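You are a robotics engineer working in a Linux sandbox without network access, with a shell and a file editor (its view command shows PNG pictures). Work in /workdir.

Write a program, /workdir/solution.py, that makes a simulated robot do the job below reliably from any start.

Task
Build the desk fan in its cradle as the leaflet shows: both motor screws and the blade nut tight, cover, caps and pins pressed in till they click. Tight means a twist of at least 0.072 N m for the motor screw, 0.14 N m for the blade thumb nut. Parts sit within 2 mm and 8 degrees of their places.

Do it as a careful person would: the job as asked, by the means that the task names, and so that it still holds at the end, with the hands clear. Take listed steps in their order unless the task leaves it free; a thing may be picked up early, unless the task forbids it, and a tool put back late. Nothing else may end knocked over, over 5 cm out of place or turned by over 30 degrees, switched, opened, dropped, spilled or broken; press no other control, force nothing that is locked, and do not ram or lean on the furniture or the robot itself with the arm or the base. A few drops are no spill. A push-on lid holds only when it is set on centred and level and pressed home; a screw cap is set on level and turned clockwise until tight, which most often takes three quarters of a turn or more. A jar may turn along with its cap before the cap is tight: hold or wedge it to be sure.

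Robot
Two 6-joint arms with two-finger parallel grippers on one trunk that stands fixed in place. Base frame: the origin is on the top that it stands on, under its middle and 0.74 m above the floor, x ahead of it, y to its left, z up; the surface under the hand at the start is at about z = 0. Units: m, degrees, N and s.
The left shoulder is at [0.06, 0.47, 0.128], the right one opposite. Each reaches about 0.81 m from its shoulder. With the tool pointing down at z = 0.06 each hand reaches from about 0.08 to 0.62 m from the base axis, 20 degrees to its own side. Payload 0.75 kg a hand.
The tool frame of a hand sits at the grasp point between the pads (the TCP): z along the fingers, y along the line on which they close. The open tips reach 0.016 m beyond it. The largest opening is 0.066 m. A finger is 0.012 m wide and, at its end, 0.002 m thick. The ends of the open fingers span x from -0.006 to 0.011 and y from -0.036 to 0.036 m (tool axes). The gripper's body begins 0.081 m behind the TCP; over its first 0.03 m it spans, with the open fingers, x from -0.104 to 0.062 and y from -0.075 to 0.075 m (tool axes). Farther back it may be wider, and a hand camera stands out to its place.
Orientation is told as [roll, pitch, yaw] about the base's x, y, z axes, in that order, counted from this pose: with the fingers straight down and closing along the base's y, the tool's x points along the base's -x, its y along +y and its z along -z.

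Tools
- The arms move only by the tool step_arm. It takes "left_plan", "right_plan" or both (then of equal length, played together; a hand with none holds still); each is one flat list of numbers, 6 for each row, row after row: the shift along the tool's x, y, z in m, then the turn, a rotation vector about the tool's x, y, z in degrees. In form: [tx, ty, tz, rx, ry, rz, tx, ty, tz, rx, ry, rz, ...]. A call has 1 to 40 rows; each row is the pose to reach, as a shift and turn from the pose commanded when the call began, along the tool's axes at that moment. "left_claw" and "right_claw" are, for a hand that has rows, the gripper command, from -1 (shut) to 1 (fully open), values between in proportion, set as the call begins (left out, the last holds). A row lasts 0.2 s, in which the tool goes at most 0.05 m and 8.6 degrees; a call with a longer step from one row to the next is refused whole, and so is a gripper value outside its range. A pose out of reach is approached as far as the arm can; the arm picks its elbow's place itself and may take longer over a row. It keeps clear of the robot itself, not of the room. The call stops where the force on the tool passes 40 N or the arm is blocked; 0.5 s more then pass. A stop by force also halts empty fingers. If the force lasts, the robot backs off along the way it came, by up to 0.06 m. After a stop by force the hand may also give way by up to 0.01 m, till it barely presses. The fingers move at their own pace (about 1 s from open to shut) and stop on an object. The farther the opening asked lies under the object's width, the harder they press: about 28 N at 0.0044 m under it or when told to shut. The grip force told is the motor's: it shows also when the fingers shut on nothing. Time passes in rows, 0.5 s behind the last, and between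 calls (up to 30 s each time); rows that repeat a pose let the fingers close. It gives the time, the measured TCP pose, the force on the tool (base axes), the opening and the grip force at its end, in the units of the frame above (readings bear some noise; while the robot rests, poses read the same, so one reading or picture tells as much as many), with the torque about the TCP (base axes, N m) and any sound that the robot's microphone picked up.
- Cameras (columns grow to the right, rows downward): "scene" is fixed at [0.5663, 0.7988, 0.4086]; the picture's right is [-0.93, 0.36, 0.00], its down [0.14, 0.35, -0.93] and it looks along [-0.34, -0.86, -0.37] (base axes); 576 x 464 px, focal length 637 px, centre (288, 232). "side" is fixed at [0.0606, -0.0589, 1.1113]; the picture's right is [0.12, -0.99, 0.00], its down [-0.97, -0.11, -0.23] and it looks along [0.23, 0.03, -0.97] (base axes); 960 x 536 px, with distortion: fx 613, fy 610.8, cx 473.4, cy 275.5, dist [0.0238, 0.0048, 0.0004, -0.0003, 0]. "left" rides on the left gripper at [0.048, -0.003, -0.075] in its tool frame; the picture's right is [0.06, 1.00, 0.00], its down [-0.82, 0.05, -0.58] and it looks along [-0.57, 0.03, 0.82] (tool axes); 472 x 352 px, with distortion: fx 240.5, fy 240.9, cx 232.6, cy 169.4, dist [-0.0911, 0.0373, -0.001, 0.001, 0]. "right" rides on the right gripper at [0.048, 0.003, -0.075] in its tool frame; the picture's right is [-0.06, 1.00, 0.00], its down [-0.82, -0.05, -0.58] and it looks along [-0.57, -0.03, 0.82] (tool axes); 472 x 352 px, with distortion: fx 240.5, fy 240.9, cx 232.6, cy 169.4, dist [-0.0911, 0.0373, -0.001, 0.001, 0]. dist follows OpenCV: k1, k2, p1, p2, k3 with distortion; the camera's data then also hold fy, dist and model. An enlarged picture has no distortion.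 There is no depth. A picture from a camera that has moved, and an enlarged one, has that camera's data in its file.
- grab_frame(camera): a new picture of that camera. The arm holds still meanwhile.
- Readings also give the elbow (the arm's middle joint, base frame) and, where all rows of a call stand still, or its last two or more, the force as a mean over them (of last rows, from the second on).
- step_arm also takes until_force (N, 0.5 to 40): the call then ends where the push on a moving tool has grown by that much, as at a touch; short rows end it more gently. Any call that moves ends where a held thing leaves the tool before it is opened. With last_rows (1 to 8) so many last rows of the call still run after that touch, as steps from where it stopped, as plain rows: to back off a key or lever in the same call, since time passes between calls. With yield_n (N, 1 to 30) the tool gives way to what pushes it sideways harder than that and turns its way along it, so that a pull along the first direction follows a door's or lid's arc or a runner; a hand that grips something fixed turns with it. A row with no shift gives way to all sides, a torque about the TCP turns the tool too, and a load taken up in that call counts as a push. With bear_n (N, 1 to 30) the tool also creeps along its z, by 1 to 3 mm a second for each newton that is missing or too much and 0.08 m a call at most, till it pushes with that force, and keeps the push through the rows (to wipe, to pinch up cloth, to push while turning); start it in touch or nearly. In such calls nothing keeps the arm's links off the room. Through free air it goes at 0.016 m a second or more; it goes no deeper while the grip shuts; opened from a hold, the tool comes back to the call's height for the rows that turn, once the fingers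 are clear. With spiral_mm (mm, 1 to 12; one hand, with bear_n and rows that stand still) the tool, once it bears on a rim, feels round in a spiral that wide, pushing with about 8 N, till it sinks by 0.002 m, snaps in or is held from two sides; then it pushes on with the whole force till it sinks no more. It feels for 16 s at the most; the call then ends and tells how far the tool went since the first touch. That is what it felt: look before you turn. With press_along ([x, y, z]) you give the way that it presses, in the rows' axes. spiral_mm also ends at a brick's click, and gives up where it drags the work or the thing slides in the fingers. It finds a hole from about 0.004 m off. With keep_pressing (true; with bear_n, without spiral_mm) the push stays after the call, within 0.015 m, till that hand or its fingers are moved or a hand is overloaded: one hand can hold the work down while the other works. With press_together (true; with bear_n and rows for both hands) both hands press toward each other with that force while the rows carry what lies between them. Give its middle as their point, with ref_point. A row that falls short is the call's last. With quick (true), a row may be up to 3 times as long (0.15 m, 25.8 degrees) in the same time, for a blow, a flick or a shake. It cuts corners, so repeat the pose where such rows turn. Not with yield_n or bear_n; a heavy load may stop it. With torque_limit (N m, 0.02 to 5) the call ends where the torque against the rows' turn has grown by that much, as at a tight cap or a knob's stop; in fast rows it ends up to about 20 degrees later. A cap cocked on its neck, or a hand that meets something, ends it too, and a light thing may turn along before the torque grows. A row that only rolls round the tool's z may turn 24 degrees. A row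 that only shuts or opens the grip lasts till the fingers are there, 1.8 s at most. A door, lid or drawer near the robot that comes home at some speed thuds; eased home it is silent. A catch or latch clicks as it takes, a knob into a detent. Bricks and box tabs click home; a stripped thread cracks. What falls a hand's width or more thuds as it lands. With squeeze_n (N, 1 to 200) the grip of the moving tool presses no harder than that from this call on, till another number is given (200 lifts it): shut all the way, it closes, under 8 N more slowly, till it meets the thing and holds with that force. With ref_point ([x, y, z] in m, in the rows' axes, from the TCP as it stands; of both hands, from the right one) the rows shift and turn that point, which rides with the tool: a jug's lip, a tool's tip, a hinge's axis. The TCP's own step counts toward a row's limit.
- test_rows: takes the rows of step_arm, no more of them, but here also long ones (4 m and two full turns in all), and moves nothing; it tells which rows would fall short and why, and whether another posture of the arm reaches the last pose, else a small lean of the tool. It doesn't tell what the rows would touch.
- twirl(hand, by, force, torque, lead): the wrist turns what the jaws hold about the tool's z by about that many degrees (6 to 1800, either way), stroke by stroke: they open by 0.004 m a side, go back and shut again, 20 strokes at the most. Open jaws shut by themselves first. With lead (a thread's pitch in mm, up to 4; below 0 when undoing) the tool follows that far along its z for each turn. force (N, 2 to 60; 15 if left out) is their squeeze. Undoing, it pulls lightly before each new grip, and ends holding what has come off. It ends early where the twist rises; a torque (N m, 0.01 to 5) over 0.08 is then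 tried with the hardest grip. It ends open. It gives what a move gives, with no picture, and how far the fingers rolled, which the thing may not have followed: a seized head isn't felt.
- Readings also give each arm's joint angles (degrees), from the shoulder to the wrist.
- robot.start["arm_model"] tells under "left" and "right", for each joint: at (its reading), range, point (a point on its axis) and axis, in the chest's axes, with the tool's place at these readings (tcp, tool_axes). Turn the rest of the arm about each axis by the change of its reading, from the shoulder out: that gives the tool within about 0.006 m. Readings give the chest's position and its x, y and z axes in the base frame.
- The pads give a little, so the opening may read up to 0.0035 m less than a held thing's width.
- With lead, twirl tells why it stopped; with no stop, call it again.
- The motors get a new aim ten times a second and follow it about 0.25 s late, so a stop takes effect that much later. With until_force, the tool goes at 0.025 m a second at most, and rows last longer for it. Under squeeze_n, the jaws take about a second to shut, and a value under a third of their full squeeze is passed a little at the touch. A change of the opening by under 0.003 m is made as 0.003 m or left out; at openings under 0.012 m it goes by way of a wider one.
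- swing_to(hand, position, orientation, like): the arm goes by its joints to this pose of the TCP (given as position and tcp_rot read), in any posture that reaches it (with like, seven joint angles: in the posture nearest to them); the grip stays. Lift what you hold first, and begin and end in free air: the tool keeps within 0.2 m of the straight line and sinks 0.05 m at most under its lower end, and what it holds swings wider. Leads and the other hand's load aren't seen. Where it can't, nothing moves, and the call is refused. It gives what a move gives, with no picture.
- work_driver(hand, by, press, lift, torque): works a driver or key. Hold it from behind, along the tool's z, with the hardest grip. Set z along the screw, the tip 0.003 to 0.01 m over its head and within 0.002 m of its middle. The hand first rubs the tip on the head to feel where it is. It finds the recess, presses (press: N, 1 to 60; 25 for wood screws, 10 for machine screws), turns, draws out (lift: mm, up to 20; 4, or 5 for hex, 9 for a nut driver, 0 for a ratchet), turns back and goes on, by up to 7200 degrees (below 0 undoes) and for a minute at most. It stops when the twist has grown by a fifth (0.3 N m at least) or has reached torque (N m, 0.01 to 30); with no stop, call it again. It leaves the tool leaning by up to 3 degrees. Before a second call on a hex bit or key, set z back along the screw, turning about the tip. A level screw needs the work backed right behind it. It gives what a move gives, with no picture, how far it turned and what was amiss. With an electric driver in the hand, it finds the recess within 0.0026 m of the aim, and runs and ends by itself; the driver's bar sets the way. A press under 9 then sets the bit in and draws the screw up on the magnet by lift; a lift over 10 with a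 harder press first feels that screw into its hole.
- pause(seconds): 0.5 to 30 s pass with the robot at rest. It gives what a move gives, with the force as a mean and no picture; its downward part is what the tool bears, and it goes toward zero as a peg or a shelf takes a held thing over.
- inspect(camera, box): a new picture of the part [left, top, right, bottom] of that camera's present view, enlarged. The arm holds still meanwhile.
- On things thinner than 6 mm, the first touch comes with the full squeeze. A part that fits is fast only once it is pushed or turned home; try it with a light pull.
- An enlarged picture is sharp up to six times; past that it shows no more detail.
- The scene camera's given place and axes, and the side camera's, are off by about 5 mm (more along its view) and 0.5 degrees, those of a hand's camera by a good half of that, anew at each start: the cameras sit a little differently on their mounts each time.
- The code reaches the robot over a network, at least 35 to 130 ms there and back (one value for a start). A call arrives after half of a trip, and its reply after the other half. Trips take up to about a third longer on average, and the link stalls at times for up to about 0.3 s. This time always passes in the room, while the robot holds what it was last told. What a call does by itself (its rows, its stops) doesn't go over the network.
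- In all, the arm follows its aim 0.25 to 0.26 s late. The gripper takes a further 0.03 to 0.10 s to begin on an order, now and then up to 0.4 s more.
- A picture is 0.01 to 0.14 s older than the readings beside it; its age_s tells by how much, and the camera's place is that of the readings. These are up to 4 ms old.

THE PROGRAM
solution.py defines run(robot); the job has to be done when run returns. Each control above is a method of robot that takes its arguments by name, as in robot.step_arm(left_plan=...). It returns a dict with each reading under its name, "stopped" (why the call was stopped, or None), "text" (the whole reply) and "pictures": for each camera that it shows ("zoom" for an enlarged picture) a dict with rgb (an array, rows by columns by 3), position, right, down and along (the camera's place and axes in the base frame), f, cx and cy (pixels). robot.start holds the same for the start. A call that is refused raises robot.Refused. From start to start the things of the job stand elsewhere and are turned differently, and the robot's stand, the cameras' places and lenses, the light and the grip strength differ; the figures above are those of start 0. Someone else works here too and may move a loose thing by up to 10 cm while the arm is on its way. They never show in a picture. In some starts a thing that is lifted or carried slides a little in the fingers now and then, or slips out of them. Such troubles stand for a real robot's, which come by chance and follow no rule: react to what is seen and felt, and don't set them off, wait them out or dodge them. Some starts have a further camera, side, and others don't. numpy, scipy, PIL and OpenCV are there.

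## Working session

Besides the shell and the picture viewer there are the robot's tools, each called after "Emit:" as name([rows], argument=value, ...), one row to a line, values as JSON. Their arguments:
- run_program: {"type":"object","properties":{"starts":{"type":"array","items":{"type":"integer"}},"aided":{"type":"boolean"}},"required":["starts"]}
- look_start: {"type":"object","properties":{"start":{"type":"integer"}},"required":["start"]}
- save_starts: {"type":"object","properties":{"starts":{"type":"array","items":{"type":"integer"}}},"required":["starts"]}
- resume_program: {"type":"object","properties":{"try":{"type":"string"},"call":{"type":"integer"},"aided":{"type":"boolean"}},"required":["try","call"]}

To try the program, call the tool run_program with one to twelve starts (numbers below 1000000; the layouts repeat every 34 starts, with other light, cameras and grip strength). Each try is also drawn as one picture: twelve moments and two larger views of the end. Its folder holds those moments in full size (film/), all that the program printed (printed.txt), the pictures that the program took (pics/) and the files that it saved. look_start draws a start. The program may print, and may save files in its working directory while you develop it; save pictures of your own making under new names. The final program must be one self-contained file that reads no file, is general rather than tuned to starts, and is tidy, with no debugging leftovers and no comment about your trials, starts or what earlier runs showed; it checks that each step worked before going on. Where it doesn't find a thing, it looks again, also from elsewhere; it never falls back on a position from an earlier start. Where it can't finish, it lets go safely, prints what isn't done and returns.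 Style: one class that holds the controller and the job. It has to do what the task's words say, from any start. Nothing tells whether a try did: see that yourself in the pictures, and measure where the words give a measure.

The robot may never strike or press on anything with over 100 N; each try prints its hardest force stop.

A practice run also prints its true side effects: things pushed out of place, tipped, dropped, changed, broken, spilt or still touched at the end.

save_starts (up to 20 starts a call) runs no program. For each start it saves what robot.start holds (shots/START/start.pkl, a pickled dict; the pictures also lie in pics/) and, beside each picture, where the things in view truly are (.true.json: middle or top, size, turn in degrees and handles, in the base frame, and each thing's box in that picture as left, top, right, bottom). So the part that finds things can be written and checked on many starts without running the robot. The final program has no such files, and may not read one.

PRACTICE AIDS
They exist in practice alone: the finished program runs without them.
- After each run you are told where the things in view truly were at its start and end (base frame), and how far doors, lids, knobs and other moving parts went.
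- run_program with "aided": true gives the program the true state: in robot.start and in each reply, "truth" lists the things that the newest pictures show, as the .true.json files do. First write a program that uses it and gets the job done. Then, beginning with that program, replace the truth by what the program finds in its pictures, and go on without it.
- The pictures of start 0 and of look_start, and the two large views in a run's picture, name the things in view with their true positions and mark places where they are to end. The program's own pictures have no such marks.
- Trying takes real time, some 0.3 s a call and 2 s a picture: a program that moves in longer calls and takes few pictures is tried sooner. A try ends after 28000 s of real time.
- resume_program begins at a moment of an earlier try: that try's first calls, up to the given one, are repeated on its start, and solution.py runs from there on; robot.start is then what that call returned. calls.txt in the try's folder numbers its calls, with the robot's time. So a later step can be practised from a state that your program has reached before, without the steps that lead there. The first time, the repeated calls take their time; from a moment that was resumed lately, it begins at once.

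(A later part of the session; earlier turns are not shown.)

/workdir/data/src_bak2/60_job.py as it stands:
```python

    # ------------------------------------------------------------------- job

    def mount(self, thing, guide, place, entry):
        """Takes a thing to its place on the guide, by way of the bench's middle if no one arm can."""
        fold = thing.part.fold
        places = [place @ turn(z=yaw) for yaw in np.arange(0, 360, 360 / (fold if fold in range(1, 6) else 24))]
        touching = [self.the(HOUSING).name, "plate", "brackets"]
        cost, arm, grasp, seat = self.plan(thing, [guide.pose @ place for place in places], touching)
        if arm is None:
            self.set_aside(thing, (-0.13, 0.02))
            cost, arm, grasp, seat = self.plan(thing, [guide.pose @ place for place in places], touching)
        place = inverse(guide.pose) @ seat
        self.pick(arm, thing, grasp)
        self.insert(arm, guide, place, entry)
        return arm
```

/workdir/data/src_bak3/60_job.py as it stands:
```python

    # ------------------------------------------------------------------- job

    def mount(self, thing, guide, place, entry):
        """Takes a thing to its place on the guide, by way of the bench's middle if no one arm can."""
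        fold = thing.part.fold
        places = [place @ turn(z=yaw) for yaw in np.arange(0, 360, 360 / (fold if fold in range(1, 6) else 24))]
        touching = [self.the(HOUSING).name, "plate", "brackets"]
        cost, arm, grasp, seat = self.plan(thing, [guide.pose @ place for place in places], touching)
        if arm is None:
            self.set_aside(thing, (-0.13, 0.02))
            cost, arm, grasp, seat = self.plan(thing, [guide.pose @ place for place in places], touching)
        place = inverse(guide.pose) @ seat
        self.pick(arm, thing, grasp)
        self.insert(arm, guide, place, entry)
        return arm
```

```bash
cd /workdir; cat src/60_job.py; cat dev/run.py; cat solution.py; ps aux | grep free
```

```text
    # ------------------------------------------------------------------- job

    def prepare(self):
        """Calibrates both arms and finds the leaflet."""
        self.park(self.right)
        self.match_readings()
        pictures = []
        for arm in self.arms:
            self.park(self.other(arm))
            self.calibrate(arm)
            self.go_and_see(arm, (0.19, 0, 0.03), 0.36, 0.15, (24, 10 * arm.side), 5)
            pictures.append(self.picture(arm))
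        self.note_leaflet(pictures)

    def survey(self):
        """Finds the parts."""
        pictures = self.sweep(SPOTS)
        for part in (HOUSING, GUARD, COVER, ROTOR, MOTOR, BATTERY, BOARD, HUB, NUT, WHEEL):
            self.add_thing(part, self.detect(part, pictures))
        for y in (0.1, 0.06):
            self.add_thing(SCREW, shift(0.13305, y, 0.021))
        for _ in range(4):
            self.add_thing(PIN, None)
        self.find_pins(pictures)

    def clear_up(self):
        """Takes stray pins out of the cradle and off other parts."""
        def in_the_way(pin):
            points = apply(pin.pose, np.linspace((0, 0, 0), (0, 0, 0.03), 6)) * (1, 1, 0)
            if self.gaps(points, blocks=HOUSING.blocks).min() < 8 * MM:
                return True
            parts = [self.blocks[thing.name] for thing in self.things if thing.part is not PIN and thing.pose is not None]
            return self.gaps(points, blocks=np.vstack(parts)).min() < 0 and bool(self.picks(pin, True))

        def clear(pin):
            if in_the_way(pin):
                self.set_aside(pin, holes)
            if in_the_way(pin):
                raise Trouble("a push pin is still in the way")

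        holes = [shift(0.058 * a, 0.029 + 0.058 * b, 0.05) @ turn(z=yaw) for a, b in CORNERS[2:] for yaw in range(0, 360, 30)]
        if any(pin.pose is None for pin in self.all_of(PIN)):
            self.find_pins(self.sweep([(0.02, 0.06), (0.02, -0.06)]))
        for pin in self.all_of(PIN):
            if pin.pose is not None:
                self.persist(pin, clear, pin)

    def mount(self, thing, guide, spots, entry, proud):
        """Takes a thing to one of the spots (mm) on the guide and checks that it sits there."""
        fold = thing.part.fold
        yaws = np.arange(0, 360, 360 / (fold if fold in range(1, 6) else 18))
        seats = [guide.pose @ shift(*np.array(spot) * MM) @ turn(z=yaw) for spot in spots for yaw in yaws]
        fan = [other.name for other in self.things if other.fitted and other.part is not PIN]
        before = guide.pose
        way = self.fetch(thing, seats, fan + ["plate", "brackets"])
        place = inverse(before) @ way.seat
        self.insert(way.arm, guide, place, entry, proud)
        return way.arm, place

    def sits(self, arm, thing, guide, place, proud):
        """Checks that a thing that was let go is at its place, or at most that far (mm) above."""
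        if not self.locate(arm, thing, 4, True):
            arm = self.look_at(thing, True)
            if arm is None:
                raise Trouble(f"the {thing.part.name} isn't seen at its place")
        if guide.part is not None:
            self.locate(arm, guide, 2)
        x, y, z = apply(inverse(guide.pose @ place), self.middle(thing)) / MM - thing.part.model.middle / MM
        loose = thing.part is SCREW
        if np.hypot(x, y) > 3 + loose or z > proud + 1 + 2 * loose or tilt(thing.pose) > (22 if loose else 4):
            raise Trouble(f"the {thing.part.name} doesn't sit at its place")
        if thing.part in (HOUSING, MOTOR):
            self.note_thing(thing, lying(*thing.pose[:2, 3], heading(thing.pose), (guide.pose @ place)[2, 3]))
        elif not loose:
            self.note_thing(thing, guide.pose @ place)

    def fit_in(self, thing, guide, spots, entry, proud, top=None, deeper=0.0):
        """Puts a thing in its place. With a top (mm), it is then pressed there till it snaps in, that much deeper."""
        since = len(self.heard)
        arm, place = self.mount(thing, guide, spots, entry, proud)
        self.let_go(arm)
        if top is None:
            self.sits(arm, thing, guide, place, proud)
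        else:
            self.note_thing(thing, guide.pose @ place)
            if not self.sounded("snap", since) and not self.thumb(arm, thing, top, since):
                raise Trouble(f"the {thing.part.name} doesn't snap in")
            self.note_thing(thing, raised(thing.pose, -deeper * MM))
        thing.fitted = True

    def put(self, thing, *arguments, **options):
        self.persist(thing, self.fit_in, thing, *arguments, **options)

    def hold_down(self, arm):
        """Presses shut fingers on the floor of the battery bay, so that the driver's magnet can't lift the fan."""
        spot = apply(self.the(HOUSING).pose, (0.008, -0.05, 0.042))
        outward = lying(*spot[:2], np.degrees(np.arctan2(*(spot - arm.base[:3, 3])[1::-1])), spot[2])
        goal = outward @ turn(y=-28) @ turn(z=-150) @ DOWN @ shift(*-FINGER_ENDS)
        self.set_claw(arm, 0)
        self.travel(arm, goal @ shift(z=-0.03), rest=1)
        self.glide(arm, goal, 0.005, rest=2)
        list(self.press(arm, goal, FINGER_ENDS, (3, 5)))

    def drive_screw(self, arm, screw):
        """Sets the driver's bit in the screw and presses, which runs it, till its clutch clicks."""
        load, motor = arm.load, self.the(MOTOR)
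        hole = min((apply(motor.pose, (x, 0, 0.0305)) for x in (0.026, -0.026)), key=lambda hole: norm(hole - self.middle(screw)))
        yaw = np.degrees(np.arctan2(*(hole - arm.base[:3, 3])[1::-1]))

        def goal(height):
            head = apply(screw.pose, (0, 0, 0.017)) if tilt(screw.pose) > 6 and height > 0 else hole
            return lying(*head[:2], yaw, hole[2] + height * MM) @ inverse(load.pose)

        self.travel(arm, goal(25), rest=3)
        for attempt in range(5):
            self.check_load(arm)
            if attempt:
                self.locate(arm, screw, 4, True)
            nudge = shift(*apply(turn(z=137.5 * attempt), (MM * np.sqrt(attempt), 0, 0)))
            self.glide(arm, nudge @ goal(4), 0.005, rest=2)
            self.settle(arm, nudge @ goal(3), 0.4, load.pose[:3, 3], 1)
            self.glide(arm, raised(nudge @ goal(3), -6 * MM), 0.003, rest=2, push=self.pushing(arm, hole, 2), learn=False)
            since, heights = len(self.heard), []
            for height in self.press(arm, nudge @ goal(-3), load.pose[:3, 3], np.linspace(9, 17, 12), 4):
                heights.append(height)
                if self.sounded("click", since) or len(heights) > 5 and heights[-5] - height < 0.7:
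                    break
            self.check_load(arm)
            self.relax(arm)
            start = self.tool(arm)
            self.glide(arm, raised(start, 0.014), 0.002, rest=1, learn=False)
            self.glide(arm, raised(start, 0.034), 0.006, rest=2)
            if self.sounded("click", since) and height < -3:
                self.note_thing(screw, shift(*hole - (0, 0, 0.022)))
                screw.tight = True
                return
        raise Trouble("a motor screw doesn't come tight")

    def drive_screws(self):
        driver, (arm, helper) = self.the(DRIVER), self.arms
        self.pick(arm, driver, self.grasps(driver, False)[0])
        arm.load.home = lying(*apply(arm.load.home, (0, 0, 0.066))[:2], 0, driver.pose[2, 3])
        self.glide(arm, shift(-0.02) @ self.tool(arm), 0.005, rest=1)
        self.hold_down(helper)
        for screw in self.all_of(SCREW):
            if not screw.tight:
                self.drive_screw(arm, screw)
        self.relax(helper)
        self.glide(helper, self.tool(helper) @ shift(z=-0.035), learn=False)
        self.park(helper)
        self.put_down(arm, arm.load.home, arm.load.hold)

    def find_shaft(self):
        """Where the motor's shaft stands in the housing (mm)."""
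        housing, motor = self.the(HOUSING), self.the(MOTOR)
        arm = self.look_at(motor)
        if arm is None or not self.locate(arm, housing, 2):
            raise Trouble("the motor isn't seen in the housing")
        return apply(inverse(housing.pose), apply(motor.pose, (0, 0, 0.025)))[:2] / MM

    def screw_nut(self):
        """Sets the nut on the shaft and turns it down, stroke by stroke, till it is tight."""
        nut, housing, shaft = self.the(NUT), self.the(HOUSING), self.shaft
        fan = [thing.name for thing in self.things if thing.fitted]
        seats = [housing.pose @ shift(*shaft * MM, 0.0451) @ turn(z=yaw) for yaw in range(0, 360, 30)]
        way = self.fetch(nut, seats, fan)
        arm, wound = way.arm, np.degrees(posture(way.arm.base, way.seat @ way.grasp.pose)[5]) + 145
        self.insert(arm, housing, inverse(housing.pose) @ way.seat @ turn(z=wound), 4, 2.5)
        axis, ends = self.tool(arm) @ arm.load.pose, FINGER_ENDS * (0, 0, 1)
        self.note_thing(nut, axis)
        arm.load = None
        for stroke in range(12):
            list(self.press(arm, self.tool(arm), ends, (2,), 1))
            try:
                self.roll(arm, 145 - np.degrees(self.angles(arm)[5]), sink=MM, torque_limit=0.1)
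            except Trouble as stop:
                if "torque" in str(stop) and stroke > 3 and self.tighten(arm):
                    break
            self.set_claw(arm, 0.036)
            self.roll(arm, -145 - np.degrees(self.angles(arm)[5]))
            goal = lying(*axis[:2, 3], heading(self.tool(arm) @ DOWN), housing.pose[2, 3] + 0.0441) @ DOWN @ shift(*-ends)
            self.settle(arm, goal, 0.7, ends, 1.5, 5)
            self.set_claw(arm, 0)
            if not 0.02 < arm.width < 0.028:
                raise Trouble("the blade nut isn't on the shaft")
        else:
            raise Trouble("the blade nut doesn't come tight")
        self.relax(arm)
        self.set_claw(arm, 0.038)
        self.glide(arm, raised(self.tool(arm), 0.03), 0.006, rest=2)
        self.note_thing(nut, housing.pose @ shift(*shaft * MM, 0.0401) @ turn(z=heading(self.tool(arm))))
        nut.fitted = True

    def tighten(self, arm):
        """Turns the nut on slowly; tells whether the wrist's spring then bears well over the twist that is asked."""
        for _ in range(20):
            if np.degrees(self.angles(arm)[5]) > 158:
                break
            if self.roll(arm, 2, 2, 1) > 1.6:
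                return True
        return False

    def set_screws(self):
        for screw, x in zip(self.all_of(SCREW), (26, -26)):
            self.put(screw, self.the(MOTOR), [(x, 0, 13)], 8.4, 2.5)

    def set_rotor(self):
        self.shaft = self.persist(None, self.find_shaft)
        self.put(self.the(ROTOR), self.the(HOUSING), [(*self.shaft, 30.1)], 19, 3)

    def set_pins(self):
        guard, holes = self.the(GUARD), [(58.2 * a, 58.2 * b, 4) for a, b in CORNERS]
        for pin in self.all_of(PIN):
            self.put(pin, guard, holes, 15, 6, top=32, deeper=8)
            holes.remove(min(holes, key=lambda hole: norm(apply(guard.pose, np.array(hole) * MM) - pin.pose[:3, 3])))

    def steps(self):
        """The steps of the job by name, in their order."""
        the, put = self.the, self.put
        return {
            "finding the cradle": lambda: self.persist(None, self.prepare),
            "finding the parts": self.survey,
            "clearing the cradle": self.clear_up,
            "housing": lambda: put(the(HOUSING), BENCH_TOP, [(0, 0, 8)], 16.2, 3),
            "motor": lambda: put(the(MOTOR), the(HOUSING), [(0, 29, 3)], 12.1, 3),
            "setting the motor screws": self.set_screws,
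            "tightening the motor screws": lambda: self.persist(None, self.drive_screws),
            "rotor": self.set_rotor,
            "blade nut": lambda: self.persist(the(NUT), self.screw_nut),
            "battery": lambda: put(the(BATTERY), the(HOUSING), [(-30.5, -72, 38.5)], 7, 3),
            "speed board": lambda: put(the(BOARD), the(HOUSING), [(38, -72, 42)], 5, 2.5),
            "battery cover": lambda: put(the(COVER), the(HOUSING), [(0, -70.5, 41)], 13, 2.4, top=19),
            "speed wheel cap": lambda: put(the(WHEEL), the(HOUSING), [(38, -72, 61.5)], 10, 5.5, top=13),
            "front guard": lambda: put(the(GUARD), the(HOUSING), [(0, 29, 41)], 6, 3),
            "push pins": self.set_pins,
            "hub cap": lambda: put(the(HUB), the(GUARD), [(0, 0, 25)], 3, 3.5, top=11),
        }

    def build(self):
        """Does the job; where it can't finish, lets go and tells what isn't done."""
        steps = self.steps()
        try:
            for name in list(steps):
                steps[name]()
                del steps[name]
            print("The fan is built.")
        except Trouble as trouble:
            print(f"Not done ({trouble}): {', '.join(steps)}.")
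            with contextlib.suppress(Trouble):
                self.recover()
        for arm in self.arms:
            with contextlib.suppress(Trouble):
                self.park(arm)


def run(robot):
    FanBuilder(robot).build()
"""development runner: builds the program from src/, logs, checkpoints"""
import sys,os,glob,pickle,traceback,time
sys.path.insert(0,'/workdir/dev')
SRC=''.join(open(f).read() for f in sorted(glob.glob('/workdir/src/*.py')))
open('fan_built.py','w').write(SRC) if os.getcwd().startswith('/workdir/runs') else None
import linecache; linecache.cache['fan']=(len(SRC),None,SRC.splitlines(True),'fan')
exec(compile(SRC,'fan','exec'),globals())
np.set_printoptions(precision=2,suppress=True,linewidth=160)
RUN=os.path.basename(os.getcwd()); START=int(RUN.split('start')[-1].split('_')[0]) if 'start' in RUN else None
LOG=open('log.txt','w',buffering=1) if START is not None else sys.stdout
T0=time.time()
class Spy:
    def __init__(s,robot): s.r=robot; s.n=0; s.start=robot.start; s.Refused=robot.Refused; s.clock=robot.start.get('clock',0); s.truth=robot.start.get('truth')
    def __getattr__(s,k):
        f=getattr(s.r,k)
        def g(**a):
            out=f(**a); s.n+=1; s.clock=out.get('clock',s.clock)
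            if out.get('truth') is not None: s.truth=out['truth']
            if out.get('stopped'): log('STOPPED',k,out['stopped'])
            for l in out.get('text','').split('\n'):
                if 'sound' in l or 'heard' in l or 'short' in l: log('TEXT',l)
            return out
        return g
SPY=None
def log(*a): print(f'[{SPY.n if SPY else 0} {SPY.clock if SPY else 0:.0f}s {time.time()-T0:.0f}r]',*a,file=LOG)
def checkpoint(b,name):
    b.note(b.robot.pause(seconds=.5))
    d={k:v for k,v in b.__dict__.items() if k!='robot'}
    pickle.dump((SPY.n,d),open(f'/workdir/ck/{START}_{name}.pkl','wb')); log('CHECKPOINT',name,SPY.n); print('ck',name,RUN,SPY.n)
def begin(robot,name=None):
    global SPY
    SPY=Spy(robot)
    if name is None: return FanBuilder(SPY)
    b=FanBuilder.__new__(FanBuilder); SPY.n,d=pickle.load(open(f'/workdir/ck/{START}_{name}.pkl','rb')); b.__dict__.update(d); b.robot=SPY; b.note(robot.start); return b
def guarded(fn):
    def run(robot):
        try: fn(robot)
        except Exception:
            t=traceback.format_exc(); log(t); print('\n'.join(l for l in t.split('\n') if not set(l)<=set(' ^~'))[-700:])
    return run
# ---- parts survive pickling by name; pictures and fits are recorded
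PARTS={v.name:v for v in list(globals().values()) if isinstance(v,SimpleNamespace) and hasattr(v,'closings')}
MODELS={**{n:p.model for n,p in PARTS.items()},'cradle':CRADLE,'whirl':WHIRL}
class Pk(pickle.Pickler):
    def persistent_id(s,o):
        if isinstance(o,SimpleNamespace):
            if hasattr(o,'closings'): return ('p',o.name)
            if hasattr(o,'relief'): return ('m',next(n for n,m in MODELS.items() if m is o))
class Un(pickle.Unpickler):
    def persistent_load(s,k): return PARTS.get(k[1]) if k[0]=='p' else MODELS.get(k[1])
def dump(o,f):
    with open(f,'wb') as h: Pk(h).dump(o)
def load(f): return Un(open(f,'rb')).load()
def checkpoint(b,name):
    b.note(b.robot.pause(seconds=.5))
    dump((SPY.n,{k:v for k,v in b.__dict__.items() if k!='robot'}),f'/workdir/ck/{START}_{name}.pkl'); log('CHECKPOINT',name,SPY.n); print('ck',name,RUN,SPY.n)
def begin(robot,name=None):
    global SPY
    SPY=Spy(robot); record()
    if name is None: return FanBuilder(SPY)
    b=FanBuilder.__new__(FanBuilder); SPY.n,d=load(f'/workdir/ck/{START}_{name}.pkl'); b.heard=[]; b.__dict__.update(d); [a.__dict__.setdefault('adrift',False) for a in b.arms]; b.robot=SPY; b.note(robot.start); b.note_stands(); return b
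def P6(X): return step_of(X)/UNITS
def mname(m): return next((n for n,x in MODELS.items() if x is m),'?')
RECENT=[]
def flush(keep=0):
    while len(RECENT)>keep:
        p=RECENT.pop(0); q=SimpleNamespace(**p.__dict__); q.image=cv2.imencode('.jpg',np.clip(p.image+.5,0,255).astype(np.uint8),[1,97,cv2.IMWRITE_JPEG_SAMPLING_FACTOR,cv2.IMWRITE_JPEG_SAMPLING_FACTOR_444])[1]; q.slopes=None
        dump(q,f'p/{p.n:04d}.pkl')
def record():
    os.makedirs('p',exist_ok=True); snap,fit=FanBuilder.snap,FanBuilder.fit
    def snap2(s,*a,**k):
        p=snap(s,*a,**k); p.n=SPY.n; p.fits={}; RECENT.append(p); flush(30); return p
    def fit2(s,model,pictures,guess,slack,reach,screens=(),prior=None,**k):
        r=fit(s,model,pictures,guess,slack,reach,screens,prior,**k); n=mname(model)
        for p in pictures:
            if hasattr(p,'fits') and (n not in p.fits or r.count>p.fits[n][0].count): p.fits[n]=(r,list(screens),guess if prior is None else prior)
        return r
    FanBuilder.snap,FanBuilder.fit=snap2,fit2
def trace(name,show):
    f=getattr(FanBuilder,name)
    def g(s,*a,**k):
        r=f(s,*a,**k); log(name,*show(s,r,*a,**k)); return r
    setattr(FanBuilder,name,g)
def lastfit(part):
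    r=RECENT[-1].fits.get(part.name); return (f'share {r[0].share:.2f} n {r[0].count:.0f} moved',P6(inverse(r[2])@r[0].pose)) if r else ('nofit',)
def guarded(fn):
    def run(robot):
        try: fn(robot)
        except Exception:
            t=traceback.format_exc(); log(t); print('\n'.join(l for l in t.split('\n') if not set(l)<=set(' ^~'))[-700:])
        flush()
    return run
def things_from_truth(b):
    from truths import truth
    K=dict(housing=HOUSING,eared=MOTOR,screw=SCREW,rotor=ROTOR,nut=NUT,pack=BATTERY,board=BOARD,cover=COVER,wheel=WHEEL,guard=GUARD,pin=PIN,hub=HUB); b.things=b.things[:1]
    for t in truth(START)[0]:
        P=next((p for k,p in K.items() if k in t['name'] and 'driver' not in t['name']),None)
        if P is PIN: b.add_thing(P,lying(*t['w'][:2],t['yaw'],t['w'][2])@turn(y=80)@shift(z=-.016))
        elif P: b.add_thing(P,lying(*t['w'][:2],t['yaw']+180*(P is ROTOR),.021*(P is SCREW)))
TK={'housing':('housing',23.5),'motor':('eared',23),'motor screw':('motor screw',8.5),'rotor':('rotor',5),'blade nut':('nut',7),'battery':('pack',9),'speed board':('board',14),'battery cover':('cover',9.5),'speed wheel cap':('wheel',6.5),'front guard':('guard',14),'push pin':('pin',16),'hub cap':('hub',5.5)}
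def err(part,pose):
    if not SPY.truth or part.name not in TK: return ()
    k,z=TK[part.name]; m=apply(pose,(0,0,z*MM))/MM; c=[np.array(t[1]) for t in T(k)]
    return ('ERR',np.round(m-min(c,key=lambda c:norm(c-m)),1)) if c else ()
def traces():
    trace('locate',lambda s,r,arm,t,*a,**k:(t.name,r,*lastfit(t.part),*err(t.part,t.pose)))
    trace('check_load',lambda s,r,arm,*a,**k:(arm.load.part.name,'w',arm.width,*lastfit(arm.load.part),*err(arm.load.part,s.tool(arm)@arm.load.pose)))
    trace('settle',lambda s,r,*a,**k:(f'{r:.2f}',))
    trace('examine',lambda s,r,m,*a,**k:(m/MM,'->',None) if r is None else (m/MM,'->',apply(r,PIN.model.middle)/MM,f'tilt {tilt(r):.0f}',*lastfit(PIN)[:1]))
    trace('lower',lambda s,r,arm,seat,*a:(f'{r:.1f}','off',P6(inverse(seat)@s.tool(arm)@arm.load.pose),'xy',((s.tool(arm)@arm.load.pose)[:2,3]-seat[:2,3])/MM))
    J=open('joints.txt','w',buffering=1); drive=FanBuilder.drive
    def drive2(s,arm,path,push=0.0,rest=0,learn=True,**k):
        a=s.angles(arm); drive(s,arm,path,push,rest,learn,**k)
        print(SPY.n,arm.name,sys._getframe(2).f_code.co_name,len(path),int(np.any(push)),*np.round(np.degrees(np.r_[a,path[-1],s.angles(arm),s.told_angles(arm,arm.aim)+arm.zeros]),3),file=J)
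    FanBuilder.drive=drive2
    trace('thumb',lambda s,r,arm,t,*a,**k:(t.name,r))
    trace('detect',lambda s,r,p,*a,**k:(p.name,None if r is None else P6(r)))
    trace('roll',lambda s,r,arm,a,*x,**k:(f'{a:.0f} trail {r:.2f} j6 {np.degrees(arm.read[5]):.1f}',s.reply[arm.name+'_wrist_torque'],arm.width))
    trace('anchor',lambda s,r,arm:(arm.name,arm.adrift,np.degrees(arm.read-s.told_angles(arm,arm.aim)),s.reply[arm.name+'_wrist_torque']))
    trace('tighten',lambda s,r,*a,**k:(r,))
    enter('pick',lambda s,arm,t,g:(t.name,arm.name,'rough' if g.rough else '',f'lean {180-tilt(t.pose@g.pose):.0f} at',P6(t.pose)[:3]))
    enter('insert',lambda s,arm,g,p,*a:(arm.load.part.name,P6(g.pose@p)))
    enter('set_aside',lambda s,t,*a,**k:(t.name,))
    enter('find',lambda s,t,*a,**k:(t.name,))
    enter('recover',lambda s:())
    press=FanBuilder.press
    def press2(s,*a,**k):
        hs=[]
        try:
            for h in press(s,*a,**k): hs.append(round(float(h),1)); yield h
        finally: log('press',hs)
    FanBuilder.press=press2
    init=Trouble.__init__
    def init2(s,*a): log('TROUBLE',*a); init(s,*a)
    Trouble.__init__=init2
def enter(name,show):
    f=getattr(FanBuilder,name)
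    def g(s,*a,**k):
        log('>>',name,*show(s,*a,**k)); return f(s,*a,**k)
    setattr(FanBuilder,name,g)
KEYS='cal survey clear housing motor screws tight rotor nut battery board cover wheel guard pins hub'.split()
class Abort(Exception): pass
def job(robot,after=None,until='hub',limit=2,prep=None):
    b=begin(robot,after); traces(); cks=[]; count=[0]; rec=FanBuilder.recover
    def rec2(s):
        count[0]+=1
        if count[0]>limit: raise Abort()
        return rec(s)
    FanBuilder.recover=rec2
    if prep: prep(b)
    try:
        for key,(name,step) in list(zip(KEYS,b.steps().items()))[KEYS.index(after)+1 if after else 0:KEYS.index(until)+1]:
            log('=====',name); step()
            b.note(b.robot.pause(seconds=.5)); dump((SPY.n,{k:v for k,v in b.__dict__.items() if k!='robot'}),f'/workdir/ck/{START}_{key}.pkl')
            log('CHECKPOINT',key,SPY.n); cks.append(f'{key}:{SPY.n}')
            open('/workdir/ck/index.txt','a').write(f'{START} {key} {RUN} {SPY.n}\n')
        if until=='hub':
            for arm in b.arms: b.park(arm)
    except Abort: print('ABORT')
    finally: print(RUN,'last ck',cks[-1:] )
    return b
def tr(k): return [(t['centre'],t['yaw'],t['tilt']) for t in SPY.truth or () if k in t['name']]
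def claw_trace():
    f=FanBuilder.set_claw
    def g(s,arm,width,**k):
        a=s.tool(arm); f(s,arm,width,**k); log('claw',arm.name,f'{width/MM:.1f} -> {arm.width/MM:.1f} F',s.reply[arm.name+'_finger_force'],'ends',apply(a,FINGER_ENDS)/MM,'then',P6(inverse(a)@s.tool(arm))[:3])
    FanBuilder.set_claw=g
def T(k):
    """truth in the cradle frame (mm), as last seen"""
    from truths import truth
    off=truth(START)[1]
    return [(t['name'],np.round((np.array(t['centre'])-off)/MM,1).tolist(),t['yaw'],t['tilt']) for t in SPY.truth or () if k in t['name']]
def peek(b,arm,thing,*keys):
    b.picture(arm,[thing.pose[:3,3]],45); log('PEEK',thing.name,P6(thing.pose),*[T(k) for k in keys])
import sys; sys.path.insert(0,'/workdir/dev')
from run import *
import run as R
@guarded
def run(robot):
    job(robot,limit=4)
root         6  0.0  0.0      0     0 ?        I<   11:58   0:00 [kworker/R-kvfree_rcu_reclaim]
root        37  0.0  0.0      0     0 ?        I<   11:58   0:00 [kworker/R-bpf_arena_free]
agent     8774  0.0  0.0   4320  2704 ?        S    17:01   0:00 grep free
```

```bash
cd /workdir; cat dev/lq; dev/lq 064_start0 400 | sed -n '/===== housing/,$p' | cut -c1-190 | head -150
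```

```text
#!/bin/bash
# quiet log: lq [run-prefix] [lines]
d=$(ls -d /workdir/runs/${1}* | tail -1)
grep -v "^ *[~^]*$\|locate.* True share 0.[789]\|locate.*True share 1\|check_load.*share 0.[789]\|check_load.*share 1\|settle 0\|CHECKPOINT\|detect .* \[\| roll \|press \[-\?0...\?\]\|anchor.*False\|STOPPED\|heard" $d/log.txt | tail -${2:-150} | cut -c1-130
[272 487s 499r] ===== housing
[272 487s 499r] >> pick housing 1 left  lean 0 at [-53.62 237.61  -0.29]
[283 501s 507r] >> insert housing [0. 0. 8. 0. 0. 0.]
[301 524s 521r] lower 1.6 off [-0.76  0.06  1.57 -0.03  0.04  0.03] xy [-0.76  0.06]
[306 530s 525r] ===== motor
[306 530s 525r] >> pick motor 5 left  lean 0 at [121.18 205.44   0.19]
[321 546s 533r] >> insert motor [ 0.29 29.69 11.    0.    0.    0.12]
[334 564s 547r] lower 0.1 off [-1.29  0.29  0.06  0.14  0.22 -0.12] xy [-1.29  0.29]
[340 569s 550r] ===== setting the motor screws
[340 569s 551r] >> pick motor screw 11 left  lean 0 at [133.05 100.    21.  ]
[352 587s 558r] settle 1.78
[355 590s 560r] >> insert motor screw [25.41 29.65 23.95  0.    0.   -0.31]
[371 607s 572r] lower 0.9 off [-4.   -1.89  0.93 -0.27  0.87  0.38] xy [-4.01 -1.86]
[376 611s 575r] >> pick motor screw 12 left  lean 10 at [133.05  60.    21.  ]
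[391 627s 581r] settle 1.44
[394 630s 583r] >> insert motor screw [-25.24  29.39  23.77   0.04   0.12 -20.43]
[404 641s 591r] lower -0.2 off [-2.6  -0.65 -0.2   0.18  0.51  0.05] xy [-2.66  0.3 ]
[410 646s 595r] ===== tightening the motor screws
[410 646s 595r] >> pick electric driver 0 left  lean 14 at [ -4.5 424.    6. ]
[430 684s 614r] press [-0.1, -0.2]
[446 705s 632r] press [-11.5, -12.3, -13.3]
[463 726s 650r] settle 1.18
[466 730s 654r] press [5.0, 4.0]
[472 736s 661r] locate motor screw 12 True share 0.59 n 101 moved [ 1.14 -1.8  -0.17 -7.07 -4.39 -0.01] ERR [ 47.  -22.3 -47.5]
[483 748s 672r] settle 2.26
[496 768s 694r] press [3.7, -14.8, -16.5, -19.1, -21.7, -23.3, -27.4, -28.4, -30.0, -32.1, -37.4, -36.3]
[497 768s 695r] check_load electric driver w 0.043 share 0.62 n 121 moved [-11.26  14.08  -1.39   5.58   4.73   1.27]
[526 809s 731r] press [-12.9, -18.7, -19.4, -20.5, -21.4, -22.4, -23.6, -24.4, -25.3, -26.7, -28.0, -29.1]
[533 822s 742r] >> insert electric driver [ -4.86 424.25   5.51   0.     0.     0.  ]
[542 834s 752r] lower 58.1 off [ 4.53  2.77 58.11  0.23 -0.94  0.05] xy [4.53 2.77]
[548 842s 759r] lower 58.0 off [ 5.54  2.02 58.02  0.2  -0.81 -0.11] xy [5.54 2.02]
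[561 857s 770r] lower 57.6 off [ 4.54  1.05 57.63  0.08 -0.99  0.24] xy [4.54 1.05]
[568 866s 777r] lower 64.0 off [10.51 -3.97 64.01 -0.81 -2.22 -0.18] xy [10.51 -3.97]
[571 869s 779r] check_load electric driver w 0.0418 share 0.66 n 127 moved [-7.69 -1.28  0.75 -0.54  3.1  -0.6 ]
[580 880s 788r] lower 58.2 off [ 4.31  0.81 58.18 -0.35 -0.89  0.04] xy [4.31 0.81]
[583 883s 791r] check_load electric driver w 0.0418 share 0.66 n 129 moved [-6.23 -0.58  0.5  -0.25  2.45  0.52]
[591 892s 797r] lower 58.4 off [ 4.39  1.86 58.36  0.19 -0.9  -0.4 ] xy [4.39 1.86]
[594 896s 800r] check_load electric driver w 0.0418 share 0.63 n 126 moved [-4.77  1.1   1.11  0.45  2.49 -1.29]
[599 902s 805r] lower 59.0 off [ 3.92 -2.7  58.99 -0.92 -1.02  0.57] xy [ 3.92 -2.7 ]
[602 905s 808r] check_load electric driver w 0.0418 share 0.61 n 124 moved [-3.65 -0.29 -1.09 -0.15  1.53  0.25]
[608 913s 813r] lower 57.8 off [ 3.97  0.74 57.79  0.1  -0.78 -0.41] xy [3.97 0.74]
[611 916s 817r] check_load electric driver w 0.0418 share 0.59 n 119 moved [-3.71  0.38 -2.73  0.15  1.31  0.  ]
[622 928s 824r] settle 1.53
[623 931s 826r] lower 57.6 off [ 2.53  0.15 57.57 -0.   -0.37 -0.28] xy [2.53 0.15]
[626 934s 829r] check_load electric driver w 0.0418 share 0.59 n 120 moved [-4.34 -0.62  0.36 -0.21  1.79 -0.65]
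[638 948s 838r] lower 57.4 off [ 1.39 -0.59 57.43 -0.1  -0.31 -0.12] xy [ 1.39 -0.59]
[641 951s 841r] check_load electric driver w 0.0418 share 0.65 n 132 moved [-1.99 -0.86  0.44 -0.21  0.69 -1.01]
[652 962s 848r] settle 1.58
[653 964s 850r] lower 57.7 off [ 1.84  0.14 57.73 -0.32 -0.33  0.5 ] xy [1.84 0.14]
[656 967s 853r] check_load electric driver w 0.0418 share 0.64 n 130 moved [-2.23 -0.44  0.61 -0.02  0.82 -0.77]
[659 972s 857r] lower 57.5 off [ 2.2  -1.63 57.55 -0.45 -0.37  0.02] xy [ 2.2  -1.63]
[662 975s 860r] check_load electric driver w 0.0418 share 0.61 n 123 moved [ 0.47 -0.2   2.85 -0.22  1.78 -0.03]
[674 989s 871r] lower 59.9 off [ 4.69  0.11 59.86 -0.76 -0.94  0.61] xy [4.69 0.11]
[676 992s 874r] TROUBLE the electric driver doesn't go in
[676 992s 874r] >> recover
[678 994s 875r] >> insert electric driver [ -4.86 424.25   5.51   0.     0.     0.  ]
[680 996s 877r] check_load electric driver w 0.0418 share 0.67 n 134 moved [ 1.94 -0.33 -2.1  -0.06 -0.29 -0.03]
[682 998s 880r] check_load electric driver w 0.0418 share 0.67 n 134 moved [-2.13 -0.17 -2.88 -0.   -0.21  0.05]
[691 1009s 888r] lower 59.1 off [ 3.37  1.92 59.1   0.18 -0.66 -0.46] xy [3.37 1.92]
[694 1012s 891r] check_load electric driver w 0.0418 share 0.59 n 120 moved [-2.9  -0.35 -1.43 -0.19  1.18  0.35]
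[697 1017s 895r] lower 57.6 off [ 3.32 -0.1  57.59 -0.01 -0.42  0.  ] xy [ 3.32 -0.1 ]
[700 1020s 898r] check_load electric driver w 0.0418 share 0.62 n 126 moved [-2.81 -0.23 -1.4  -0.13  1.15  0.03]
[704 1026s 902r] lower 57.3 off [ 3.02 -0.45 57.32 -0.26 -0.85 -0.02] xy [ 3.02 -0.45]
[707 1029s 906r] check_load electric driver w 0.0418 share 0.63 n 127 moved [ 1.14  0.23  3.13  0.04  1.45 -0.43]
[718 1040s 914r] settle 1.31
[719 1043s 916r] lower 57.7 off [ 3.42  0.09 57.67 -0.11 -0.63 -0.21] xy [3.42 0.09]
[722 1046s 920r] check_load electric driver w 0.0418 share 0.60 n 123 moved [-6.52 -0.45 -0.77 -0.24  2.95 -0.69]
[731 1056s 927r] lower 57.7 off [ 2.75 -0.29 57.69 -0.07 -0.84 -0.16] xy [ 2.75 -0.29]
[734 1059s 930r] check_load electric driver w 0.0418 share 0.63 n 129 moved [-0.38  0.06  0.13  0.08 -0.16  0.03]
[737 1063s 934r] lower 57.5 off [ 2.53 -0.74 57.49 -0.29 -0.55 -0.1 ] xy [ 2.53 -0.74]
[740 1066s 938r] check_load electric driver w 0.0418 share 0.62 n 127 moved [-3.5   0.47  0.6   0.23  1.26  0.01]
[745 1073s 942r] lower 57.6 off [ 3.04 -0.93 57.61 -0.04 -0.66 -0.49] xy [ 3.04 -0.93]
[748 1076s 945r] check_load electric driver w 0.0418 share 0.63 n 128 moved [-3.63  1.56  0.52  0.18  1.52  7.39]
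[760 1090s 956r] lower 57.8 off [ 3.99  1.65 57.82 -0.42 -0.65  0.41] xy [3.99 1.65]
[763 1093s 960r] check_load electric driver w 0.0418 share 0.63 n 127 moved [-0.01  0.43 -0.53 -0.11 -0.35  1.15]
[767 1100s 965r] lower 57.8 off [ 2.37 -1.08 57.76 -0.54 -0.71  0.42] xy [ 2.37 -1.08]
[770 1102s 969r] check_load electric driver w 0.0418 share 0.62 n 126 moved [-1.66  0.73 -0.35 -0.05  0.62  1.4 ]
[780 1115s 978r] lower 58.0 off [ 3.5  -1.45 57.98 -0.45 -0.72  0.04] xy [ 3.5  -1.45]
[783 1118s 981r] check_load electric driver w 0.0418 share 0.60 n 123 moved [-1.18 -0.48  0.15 -0.15  0.43 -0.41]
[786 1123s 985r] lower 57.8 off [ 2.89  2.17 57.77  0.38 -0.49 -0.49] xy [2.89 2.17]
[789 1126s 988r] check_load electric driver w 0.0418 share 0.61 n 125 moved [-3.2   1.11  0.33  0.01  1.46  6.47]
[793 1132s 993r] lower 58.6 off [ 4.    1.74 58.6   0.08 -0.66  0.16] xy [4.   1.74]
[796 1135s 996r] check_load electric driver w 0.0418 share 0.60 n 123 moved [-0.99  0.11  0.14  0.03  0.27  0.23]
[807 1148s 1004r] lower 57.8 off [ 3.29  1.77 57.84  0.43 -0.63  0.01] xy [3.29 1.77]
[809 1151s 1006r] TROUBLE the electric driver doesn't go in
[809 1151s 1006r] >> recover
[811 1153s 1008r] >> insert electric driver [ -4.86 424.25   5.51   0.     0.     0.  ]
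[813 1155s 1009r] check_load electric driver w 0.0418 share 0.63 n 128 moved [ 1.12  0.07  0.23  0.02 -0.65  0.29]
[815 1156s 1011r] check_load electric driver w 0.0418 share 0.61 n 124 moved [ 0.21 -1.16  0.41  0.05 -0.5  -6.18]
[826 1168s 1020r] settle 1.82
[827 1171s 1022r] lower 57.8 off [ 2.68 -1.33 57.76 -0.46 -0.63  0.23] xy [ 2.68 -1.33]
[830 1174s 1025r] check_load electric driver w 0.0418 share 0.60 n 122 moved [-3.3  -0.07  2.5   0.06  0.31 -0.98]
[834 1181s 1030r] lower 58.2 off [ 3.91 -0.31 58.18 -0.35 -0.78 -0.07] xy [ 3.91 -0.31]
[837 1184s 1034r] check_load electric driver w 0.0418 share 0.62 n 126 moved [-2.51  0.27 -0.2  -0.15  1.    0.74]
[849 1198s 1043r] lower 63.5 off [ 4.36 -4.83 63.47 -1.12 -1.18  0.15] xy [ 4.36 -4.83]
[852 1200s 1047r] check_load electric driver w 0.0418 share 0.58 n 119 moved [-1.95 -0.13 -1.28  0.02  1.78 -0.04]
[859 1209s 1053r] lower 57.7 off [ 3.67  0.2  57.74  0.04 -0.9  -0.  ] xy [3.67 0.2 ]
[862 1212s 1056r] check_load electric driver w 0.0418 share 0.61 n 124 moved [-0.86  0.21  0.13  0.06 -0.01 -0.09]
[870 1222s 1063r] lower 57.6 off [ 1.96  0.51 57.57  0.19 -0.54 -0.31] xy [1.96 0.51]
[873 1225s 1066r] check_load electric driver w 0.0418 share 0.60 n 123 moved [ 1.    0.2   0.26  0.06 -0.89  0.08]
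[882 1236s 1073r] lower 57.7 off [ 3.36  1.37 57.66  0.5  -0.72 -0.48] xy [3.36 1.37]
[885 1238s 1077r] check_load electric driver w 0.0418 share 0.58 n 119 moved [-1.01  0.62 -1.27  0.29  1.58  0.2 ]
[893 1248s 1084r] lower 57.9 off [ 2.75  1.54 57.94  0.24 -0.5  -0.09] xy [2.75 1.54]
[896 1251s 1087r] check_load electric driver w 0.0418 share 0.59 n 120 moved [-0.33 -0.12 -1.55  0.01  0.9  -0.19]
[901 1258s 1092r] lower 58.2 off [ 3.8   1.33 58.2   0.13 -0.63  0.23] xy [3.8  1.33]
[904 1261s 1095r] check_load electric driver w 0.0418 share 0.61 n 124 moved [-2.86  1.    0.93  0.39  0.99  0.2 ]
[908 1267s 1098r] lower 58.1 off [ 3.92  1.85 58.06  0.32 -0.78 -0.3 ] xy [3.92 1.85]
[911 1270s 1102r] check_load electric driver w 0.0418 share 0.60 n 123 moved [ 0.04 -0.29  4.13 -0.    1.8  -0.41]
[917 1278s 1108r] lower 59.6 off [ 3.69 -1.37 59.61 -0.53 -0.77  0.28] xy [ 3.69 -1.37]
[920 1281s 1111r] check_load electric driver w 0.0418 share 0.61 n 124 moved [-2.87  0.4   1.06  0.15  1.09  0.03]
[930 1292s 1119r] lower 58.0 off [ 3.19  1.25 58.03 -0.26 -0.62  0.53] xy [3.19 1.25]
[933 1295s 1123r] check_load electric driver w 0.0418 share 0.59 n 121 moved [-2.6   1.01  1.29  0.39  0.83  0.16]
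[942 1306s 1130r] lower 58.0 off [ 1.79 -1.81 58.01 -0.77 -0.51  0.45] xy [ 1.79 -1.81]
[945 1309s 1133r] check_load electric driver w 0.0418 share 0.62 n 126 moved [-1.29  0.58 -0.76 -0.09  0.34  1.29]
[950 1317s 1138r] lower 58.8 off [ 2.97 -0.38 58.76 -0.38 -0.61  0.09] xy [ 2.97 -0.38]
[952 1320s 1140r] TROUBLE the electric driver doesn't go in
[952 1320s 1140r] >> recover
[954 1323s 1141r] >> insert electric driver [ -4.86 424.25   5.51   0.     0.     0.  ]
[956 1324s 1143r] check_load electric driver w 0.0418 share 0.63 n 129 moved [ 1.88 -0.2   0.08 -0.01 -1.02 -0.08]
[958 1326s 1144r] check_load electric driver w 0.0418 share 0.63 n 128 moved [ 1.95 -0.13  0.07  0.01 -1.05 -0.04]
[965 1334s 1150r] lower 58.0 off [ 2.42 -0.21 57.98 -0.31 -0.48 -0.12] xy [ 2.42 -0.21]
[968 1337s 1153r] check_load electric driver w 0.0418 share 0.60 n 123 moved [-0.04 -0.34  0.4  -0.13 -0.12  0.11]
[971 1342s 1156r] lower 58.2 off [ 2.13  0.35 58.19 -0.05 -0.45  0.09] xy [2.13 0.35]
[974 1345s 1160r] check_load electric driver w 0.0418 share 0.60 n 121 moved [-0.62  0.99  0.51 -0.16  0.26  7.22]
[985 1358s 1167r] settle 1.58
[986 1360s 1169r] lower 57.5 off [ 3.07  2.02 57.52  0.31 -0.58 -0.3 ] xy [3.07 2.02]
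[989 1363s 1172r] check_load electric driver w 0.0418 share 0.61 n 124 moved [-0.14  0.66 -1.27  0.31  0.93  0.06]
[995 1371s 1178r] lower 58.2 off [ 3.88  1.   58.17 -0.06 -0.57  0.28] xy [3.88 1.  ]
[998 1374s 1181r] check_load electric driver w 0.0418 share 0.59 n 121 moved [ 0.1  -0.25 -1.46 -0.06  0.95  0.05]
[1001 1379s 1185r] lower 58.3 off [ 3.13  0.21 58.26 -0.31 -0.49  0.38] xy [3.13 0.21]
[1004 1382s 1188r] check_load electric driver w 0.0418 share 0.59 n 120 moved [-2.2  -1.17  0.8   0.04  0.86 -7.3 ]
[1008 1389s 1193r] lower 58.1 off [ 4.08  2.45 58.09  0.5  -0.65 -0.09] xy [4.08 2.45]
[1011 1392s 1196r] check_load electric driver w 0.0418 share 0.62 n 126 moved [-2.56  1.26  0.11  0.03  1.27  7.09]
[1023 1407s 1207r] lower 58.5 off [ 3.03 -1.31 58.49 -0.72 -0.63  0.19] xy [ 3.03 -1.31]
[1026 1410s 1210r] check_load electric driver w 0.0418 share 0.63 n 129 moved [ 0.87 -0.38  0.04 -0.17 -0.58  0.24]
[1032 1417s 1216r] lower 58.5 off [ 2.94  0.94 58.49 -0.47 -0.59  0.69] xy [2.94 0.94]
[1035 1420s 1218r] check_load electric driver w 0.0418 share 0.63 n 128 moved [ 1.99 -0.36  0.08 -0.17 -1.12  0.29]
[1039 1426s 1223r] lower 58.1 off [ 1.88 -1.18 58.1  -0.67 -0.28  0.39] xy [ 1.88 -1.18]
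[1042 1429s 1226r] check_load electric driver w 0.0418 share 0.59 n 120 moved [ 0.1   0.07 -1.41  0.06  1.17  0.53]
[1053 1442s 1236r] lower 58.1 off [ 3.92  1.86 58.11 -0.05 -0.88  0.31] xy [3.92 1.86]
[1056 1445s 1239r] check_load electric driver w 0.0418 share 0.60 n 123 moved [-1.21 -1.55  0.35 -0.11  0.19 -6.68]
[1068 1459s 1249r] lower 57.9 off [ 1.6   2.68 57.85 -0.04 -0.1   0.54] xy [1.6  2.68]
[1071 1462s 1252r] check_load electric driver w 0.0418 share 0.60 n 123 moved [ 0.14 -0.11  0.56 -0.09 -0.17  0.7 ]
[1083 1477s 1263r] lower 58.0 off [ 2.73 -1.93 58.01 -0.95 -0.41  0.69] xy [ 2.73 -1.93]
[1086 1480s 1267r] check_load electric driver w 0.0418 share 0.60 n 121 moved [ 1.25 -0.2  -1.24 -0.05  0.47  0.23]
[1093 1490s 1273r] lower 58.0 off [ 1.16  0.34 58.   -0.07 -0.29  0.21] xy [1.16 0.34]
[1095 1492s 1275r] TROUBLE the electric driver doesn't go in
[1095 1492s 1275r] >> recover
[1097 1495s 1277r] >> insert electric driver [ -4.86 424.25   5.51   0.     0.     0.  ]
[1099 1496s 1279r] check_load electric driver w 0.0418 share 0.64 n 130 moved [ 1.09  0.    0.08  0.06 -0.65 -0.24]
```

```bash
cd /workdir; tail -5 /tmp/mem.txt; ls runs/064_start0; du -sh runs; df -h /workdir | tail -1; cat dev/see.py
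```

```text
351
354
353
336
343
calls.txt
fan_built.py
film
film.png
joints.txt
log.txt
p
pics
printed.txt
solution.py
1.9G	runs
/dev/vda        252G  4.3G   77G   6% /
"""see.py RUN cols size n1 n2 a-b ... : montage of recorded pictures with their fits (suffix r: raw)"""
from ol import *
r=sys.argv[1] if sys.argv[1]!='.' else None; N=sorted(int(f[:-4]) for f in os.listdir(rundir(r)+'/p')); ims=[];L=[]
for a in sys.argv[4:]:
    raw=a.endswith('r'); a=a.rstrip('r'); lo,hi=map(int,a.split('-')) if '-' in a else (int(a),)*2
    for n in N:
        if lo<=n<=hi: p=pic(n,r); ims.append(shown(p,raw=raw)); L.append(f'{n} '+' '.join(f'{k} {v[0].share:.2f}' for k,v in p.fits.items()))
mont(ims,'/workdir/v/a.png',int(sys.argv[2]),int(sys.argv[3]),L)
```

```bash
cd /workdir/dev; sed -n '/setting the motor screws/,/insert electric/p' ../runs/064_start0/log.txt | cut -c1-170; python3 see.py 064_start0 5 380 355-375 394-409 420-470
```

```text
[340 569s 550r] ===== setting the motor screws
[340 569s 551r] >> pick motor screw 11 left  lean 0 at [133.05 100.    21.  ]
[344 579s 554r] locate motor screw 11 True share 0.95 n 143 moved [-0.06  0.14  0.02  0.02 -0.22  0.  ] ERR [-0.   0.1 -0.5]
[346 580s 555r] locate motor screw 11 True share 0.94 n 141 moved [ 0.1  -0.   -0.06 -0.06 -0.13 -0.  ] ERR [ 0.   0.1 -0.6]
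[348 582s 556r] settle 0.41
[352 587s 558r] settle 1.78
[355 590s 560r] check_load motor screw w 0.0078 share 0.86 n 51 moved [-2.57 -0.15  0.44  0.17  9.15  0.01] ERR [-1.9 -0.2  0.5]
[355 590s 560r] >> insert motor screw [25.41 29.65 23.95  0.    0.   -0.31]
[357 593s 562r] check_load motor screw w 0.0078 share 0.78 n 46 moved [-1.05 -0.09 -0.04 -0.49  3.96 -0.03] ERR [-2.3 -0.6 -0.6]
[358 593s 563r] locate motor 5 True share 0.85 n 126 moved [ 0.17  0.28  0.22 -0.01 -0.08  0.06] ERR [0.5 0.1 0.2]
[360 595s 565r] check_load motor screw w 0.0078 share 0.81 n 57 moved [-0.99  0.14 -0.   -0.42  3.31 -0.  ] ERR [-3.3 -0.5 -0.3]
[361 595s 565r] locate motor 5 True share 0.93 n 131 moved [ 0.11 -0.29  0.08 -0.   -0.01 -0.05] ERR [ 0.7 -0.2  0. ]
[369 604s 570r] settle 0.44
[371 607s 572r] lower 0.9 off [-4.   -1.89  0.93 -0.27  0.87  0.38] xy [-4.01 -1.86]
[375 611s 574r] locate motor screw 11 True share 0.79 n 137 moved [ 1.08  0.23 -0.72  0.53 -2.52 -0.02] ERR [-4.8 -0.8  0.2]
[376 611s 575r] locate motor 5 True share 0.94 n 193 moved [ 1.04 -0.57 -0.23  0.07  0.21 -0.13] ERR [-0.2  0.2 -0.3]
[376 611s 575r] >> pick motor screw 12 left  lean 10 at [133.05  60.    21.  ]
[379 615s 577r] locate motor screw 12 True share 0.84 n 139 moved [-0.64  0.22  0.41 -0.03 -0.03  0.  ] ERR [-0.6  0.2 -0.1]
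[381 617s 578r] locate motor screw 12 True share 0.89 n 139 moved [ 0.43 -0.14  0.13 -0.01  0.09  0.  ] ERR [-0.1  0.1 -0.4]
[387 623s 580r] settle 0.80
[391 627s 581r] settle 1.44
[394 630s 583r] check_load motor screw w 0.0079 share 0.80 n 68 moved [-1.54  0.14 -0.01  1.49  4.88  0.  ] ERR [-0.4  0.1 -0.6]
[394 630s 583r] >> insert motor screw [-25.24  29.39  23.77   0.04   0.12 -20.43]
[396 634s 586r] check_load motor screw w 0.0079 share 0.79 n 70 moved [-1.7  -0.43  0.4   1.47  5.64  0.03] ERR [-1.5 -0.6  0.4]
[397 634s 586r] locate motor 5 True share 0.97 n 229 moved [-0.03 -0.17  0.03 -0.14  0.02  0.02] ERR [-0.3  0.1 -0. ]
[399 635s 588r] check_load motor screw w 0.0079 share 0.82 n 82 moved [-0.24 -0.32  0.18 -0.76  0.49  0.  ] ERR [-1.1 -0.6  0.2]
[400 635s 589r] locate motor 5 True share 0.98 n 209 moved [-0.17 -0.08 -0.11 -0.   -0.01  0.02] ERR [-0.4 -0.  -0.2]
[402 638s 590r] settle 0.38
[404 641s 591r] lower -0.2 off [-2.6  -0.65 -0.2   0.18  0.51  0.05] xy [-2.66  0.3 ]
[408 645s 594r] locate motor screw 12 True share 1.00 n 172 moved [-0.43  0.15  0.39 -0.02  2.14 -0.  ] ERR [-0.2 -0.4  0.8]
[409 645s 594r] locate motor 5 True share 0.95 n 230 moved [-0.35  0.76 -0.    0.03 -0.04 -0.27] ERR [ 0.2 -0.3 -0.1]
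[410 646s 595r] CHECKPOINT screws 410
[410 646s 595r] ===== tightening the motor screws
[410 646s 595r] >> pick electric driver 0 left  lean 14 at [ -4.5 424.    6. ]
[414 656s 599r] locate electric driver 0 True share 0.80 n 202 moved [-0.72  0.82 -1.37  0.39  0.46 -0.13]
[416 659s 600r] locate electric driver 0 True share 0.73 n 186 moved [-0.04 -0.08 -0.5  -0.07 -0.11 -0.16]
[417 660s 601r] settle 0.65
[421 664s 602r] settle 0.83
[424 670s 605r] check_load electric driver w 0.0418 share 0.83 n 211 moved [ 2.65  0.67 -0.    0.16 -1.14  0.61]
[430 684s 614r] press [-0.1, -0.2]
[432 688s 618r] check_load electric driver w 0.0418 share 0.75 n 191 moved [ 2.5   0.26  0.1   0.05 -1.11  0.19]
[442 699s 626r] settle 0.26
[446 705s 632r] TEXT heard: click
[446 705s 632r] press [-11.5, -12.3, -13.3]
[447 705s 632r] check_load electric driver w 0.0418 share 0.80 n 204 moved [ 5.07  0.44  0.37  0.08 -2.17  0.41]
[452 713s 640r] check_load electric driver w 0.0418 share 0.78 n 196 moved [ 1.94 -0.44  0.02 -0.13 -0.71 -0.47]
[456 718s 644r] TEXT heard: click
[463 726s 650r] settle 1.18
[464 727s 651r] TEXT heard: click
[466 730s 654r] TEXT heard: click
[466 730s 654r] press [5.0, 4.0]
[467 730s 654r] check_load electric driver w 0.0418 share 0.79 n 195 moved [ 7.93 -0.9   0.4  -0.34 -3.12  0.35]
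[471 736s 660r] check_load electric driver w 0.0418 share 0.80 n 197 moved [ 0.75 -0.8   0.12 -0.19 -0.3  -1.06]
[472 736s 661r] locate motor screw 12 True share 0.59 n 101 moved [ 1.14 -1.8  -0.17 -7.07 -4.39 -0.01] ERR [ 47.  -22.3 -47.5]
[483 748s 672r] settle 2.26
[496 768s 694r] press [3.7, -14.8, -16.5, -19.1, -21.7, -23.3, -27.4, -28.4, -30.0, -32.1, -37.4, -36.3]
[497 768s 695r] check_load electric driver w 0.043 share 0.62 n 121 moved [-11.26  14.08  -1.39   5.58   4.73   1.27]
[501 774s 700r] check_load electric driver w 0.0428 share 0.72 n 130 moved [ 3.63  0.89  2.44  0.72 -2.3  -1.72]
[502 774s 701r] locate motor screw 12 True share 0.71 n 122 moved [-0.29  0.28  0.08  0.31  0.44  0.  ] ERR [ 32.9   1.  -21.5]
[513 788s 713r] settle 0.40
[526 809s 731r] TEXT heard: click
[526 809s 731r] press [-12.9, -18.7, -19.4, -20.5, -21.4, -22.4, -23.6, -24.4, -25.3, -26.7, -28.0, -29.1]
[527 809s 731r] check_load electric driver w 0.042 share 0.75 n 150 moved [-6.72 -5.29  1.   -2.65  3.18  3.87]
[533 822s 742r] >> insert electric driver [ -4.86 424.25   5.51   0.     0.     0.  ]
```

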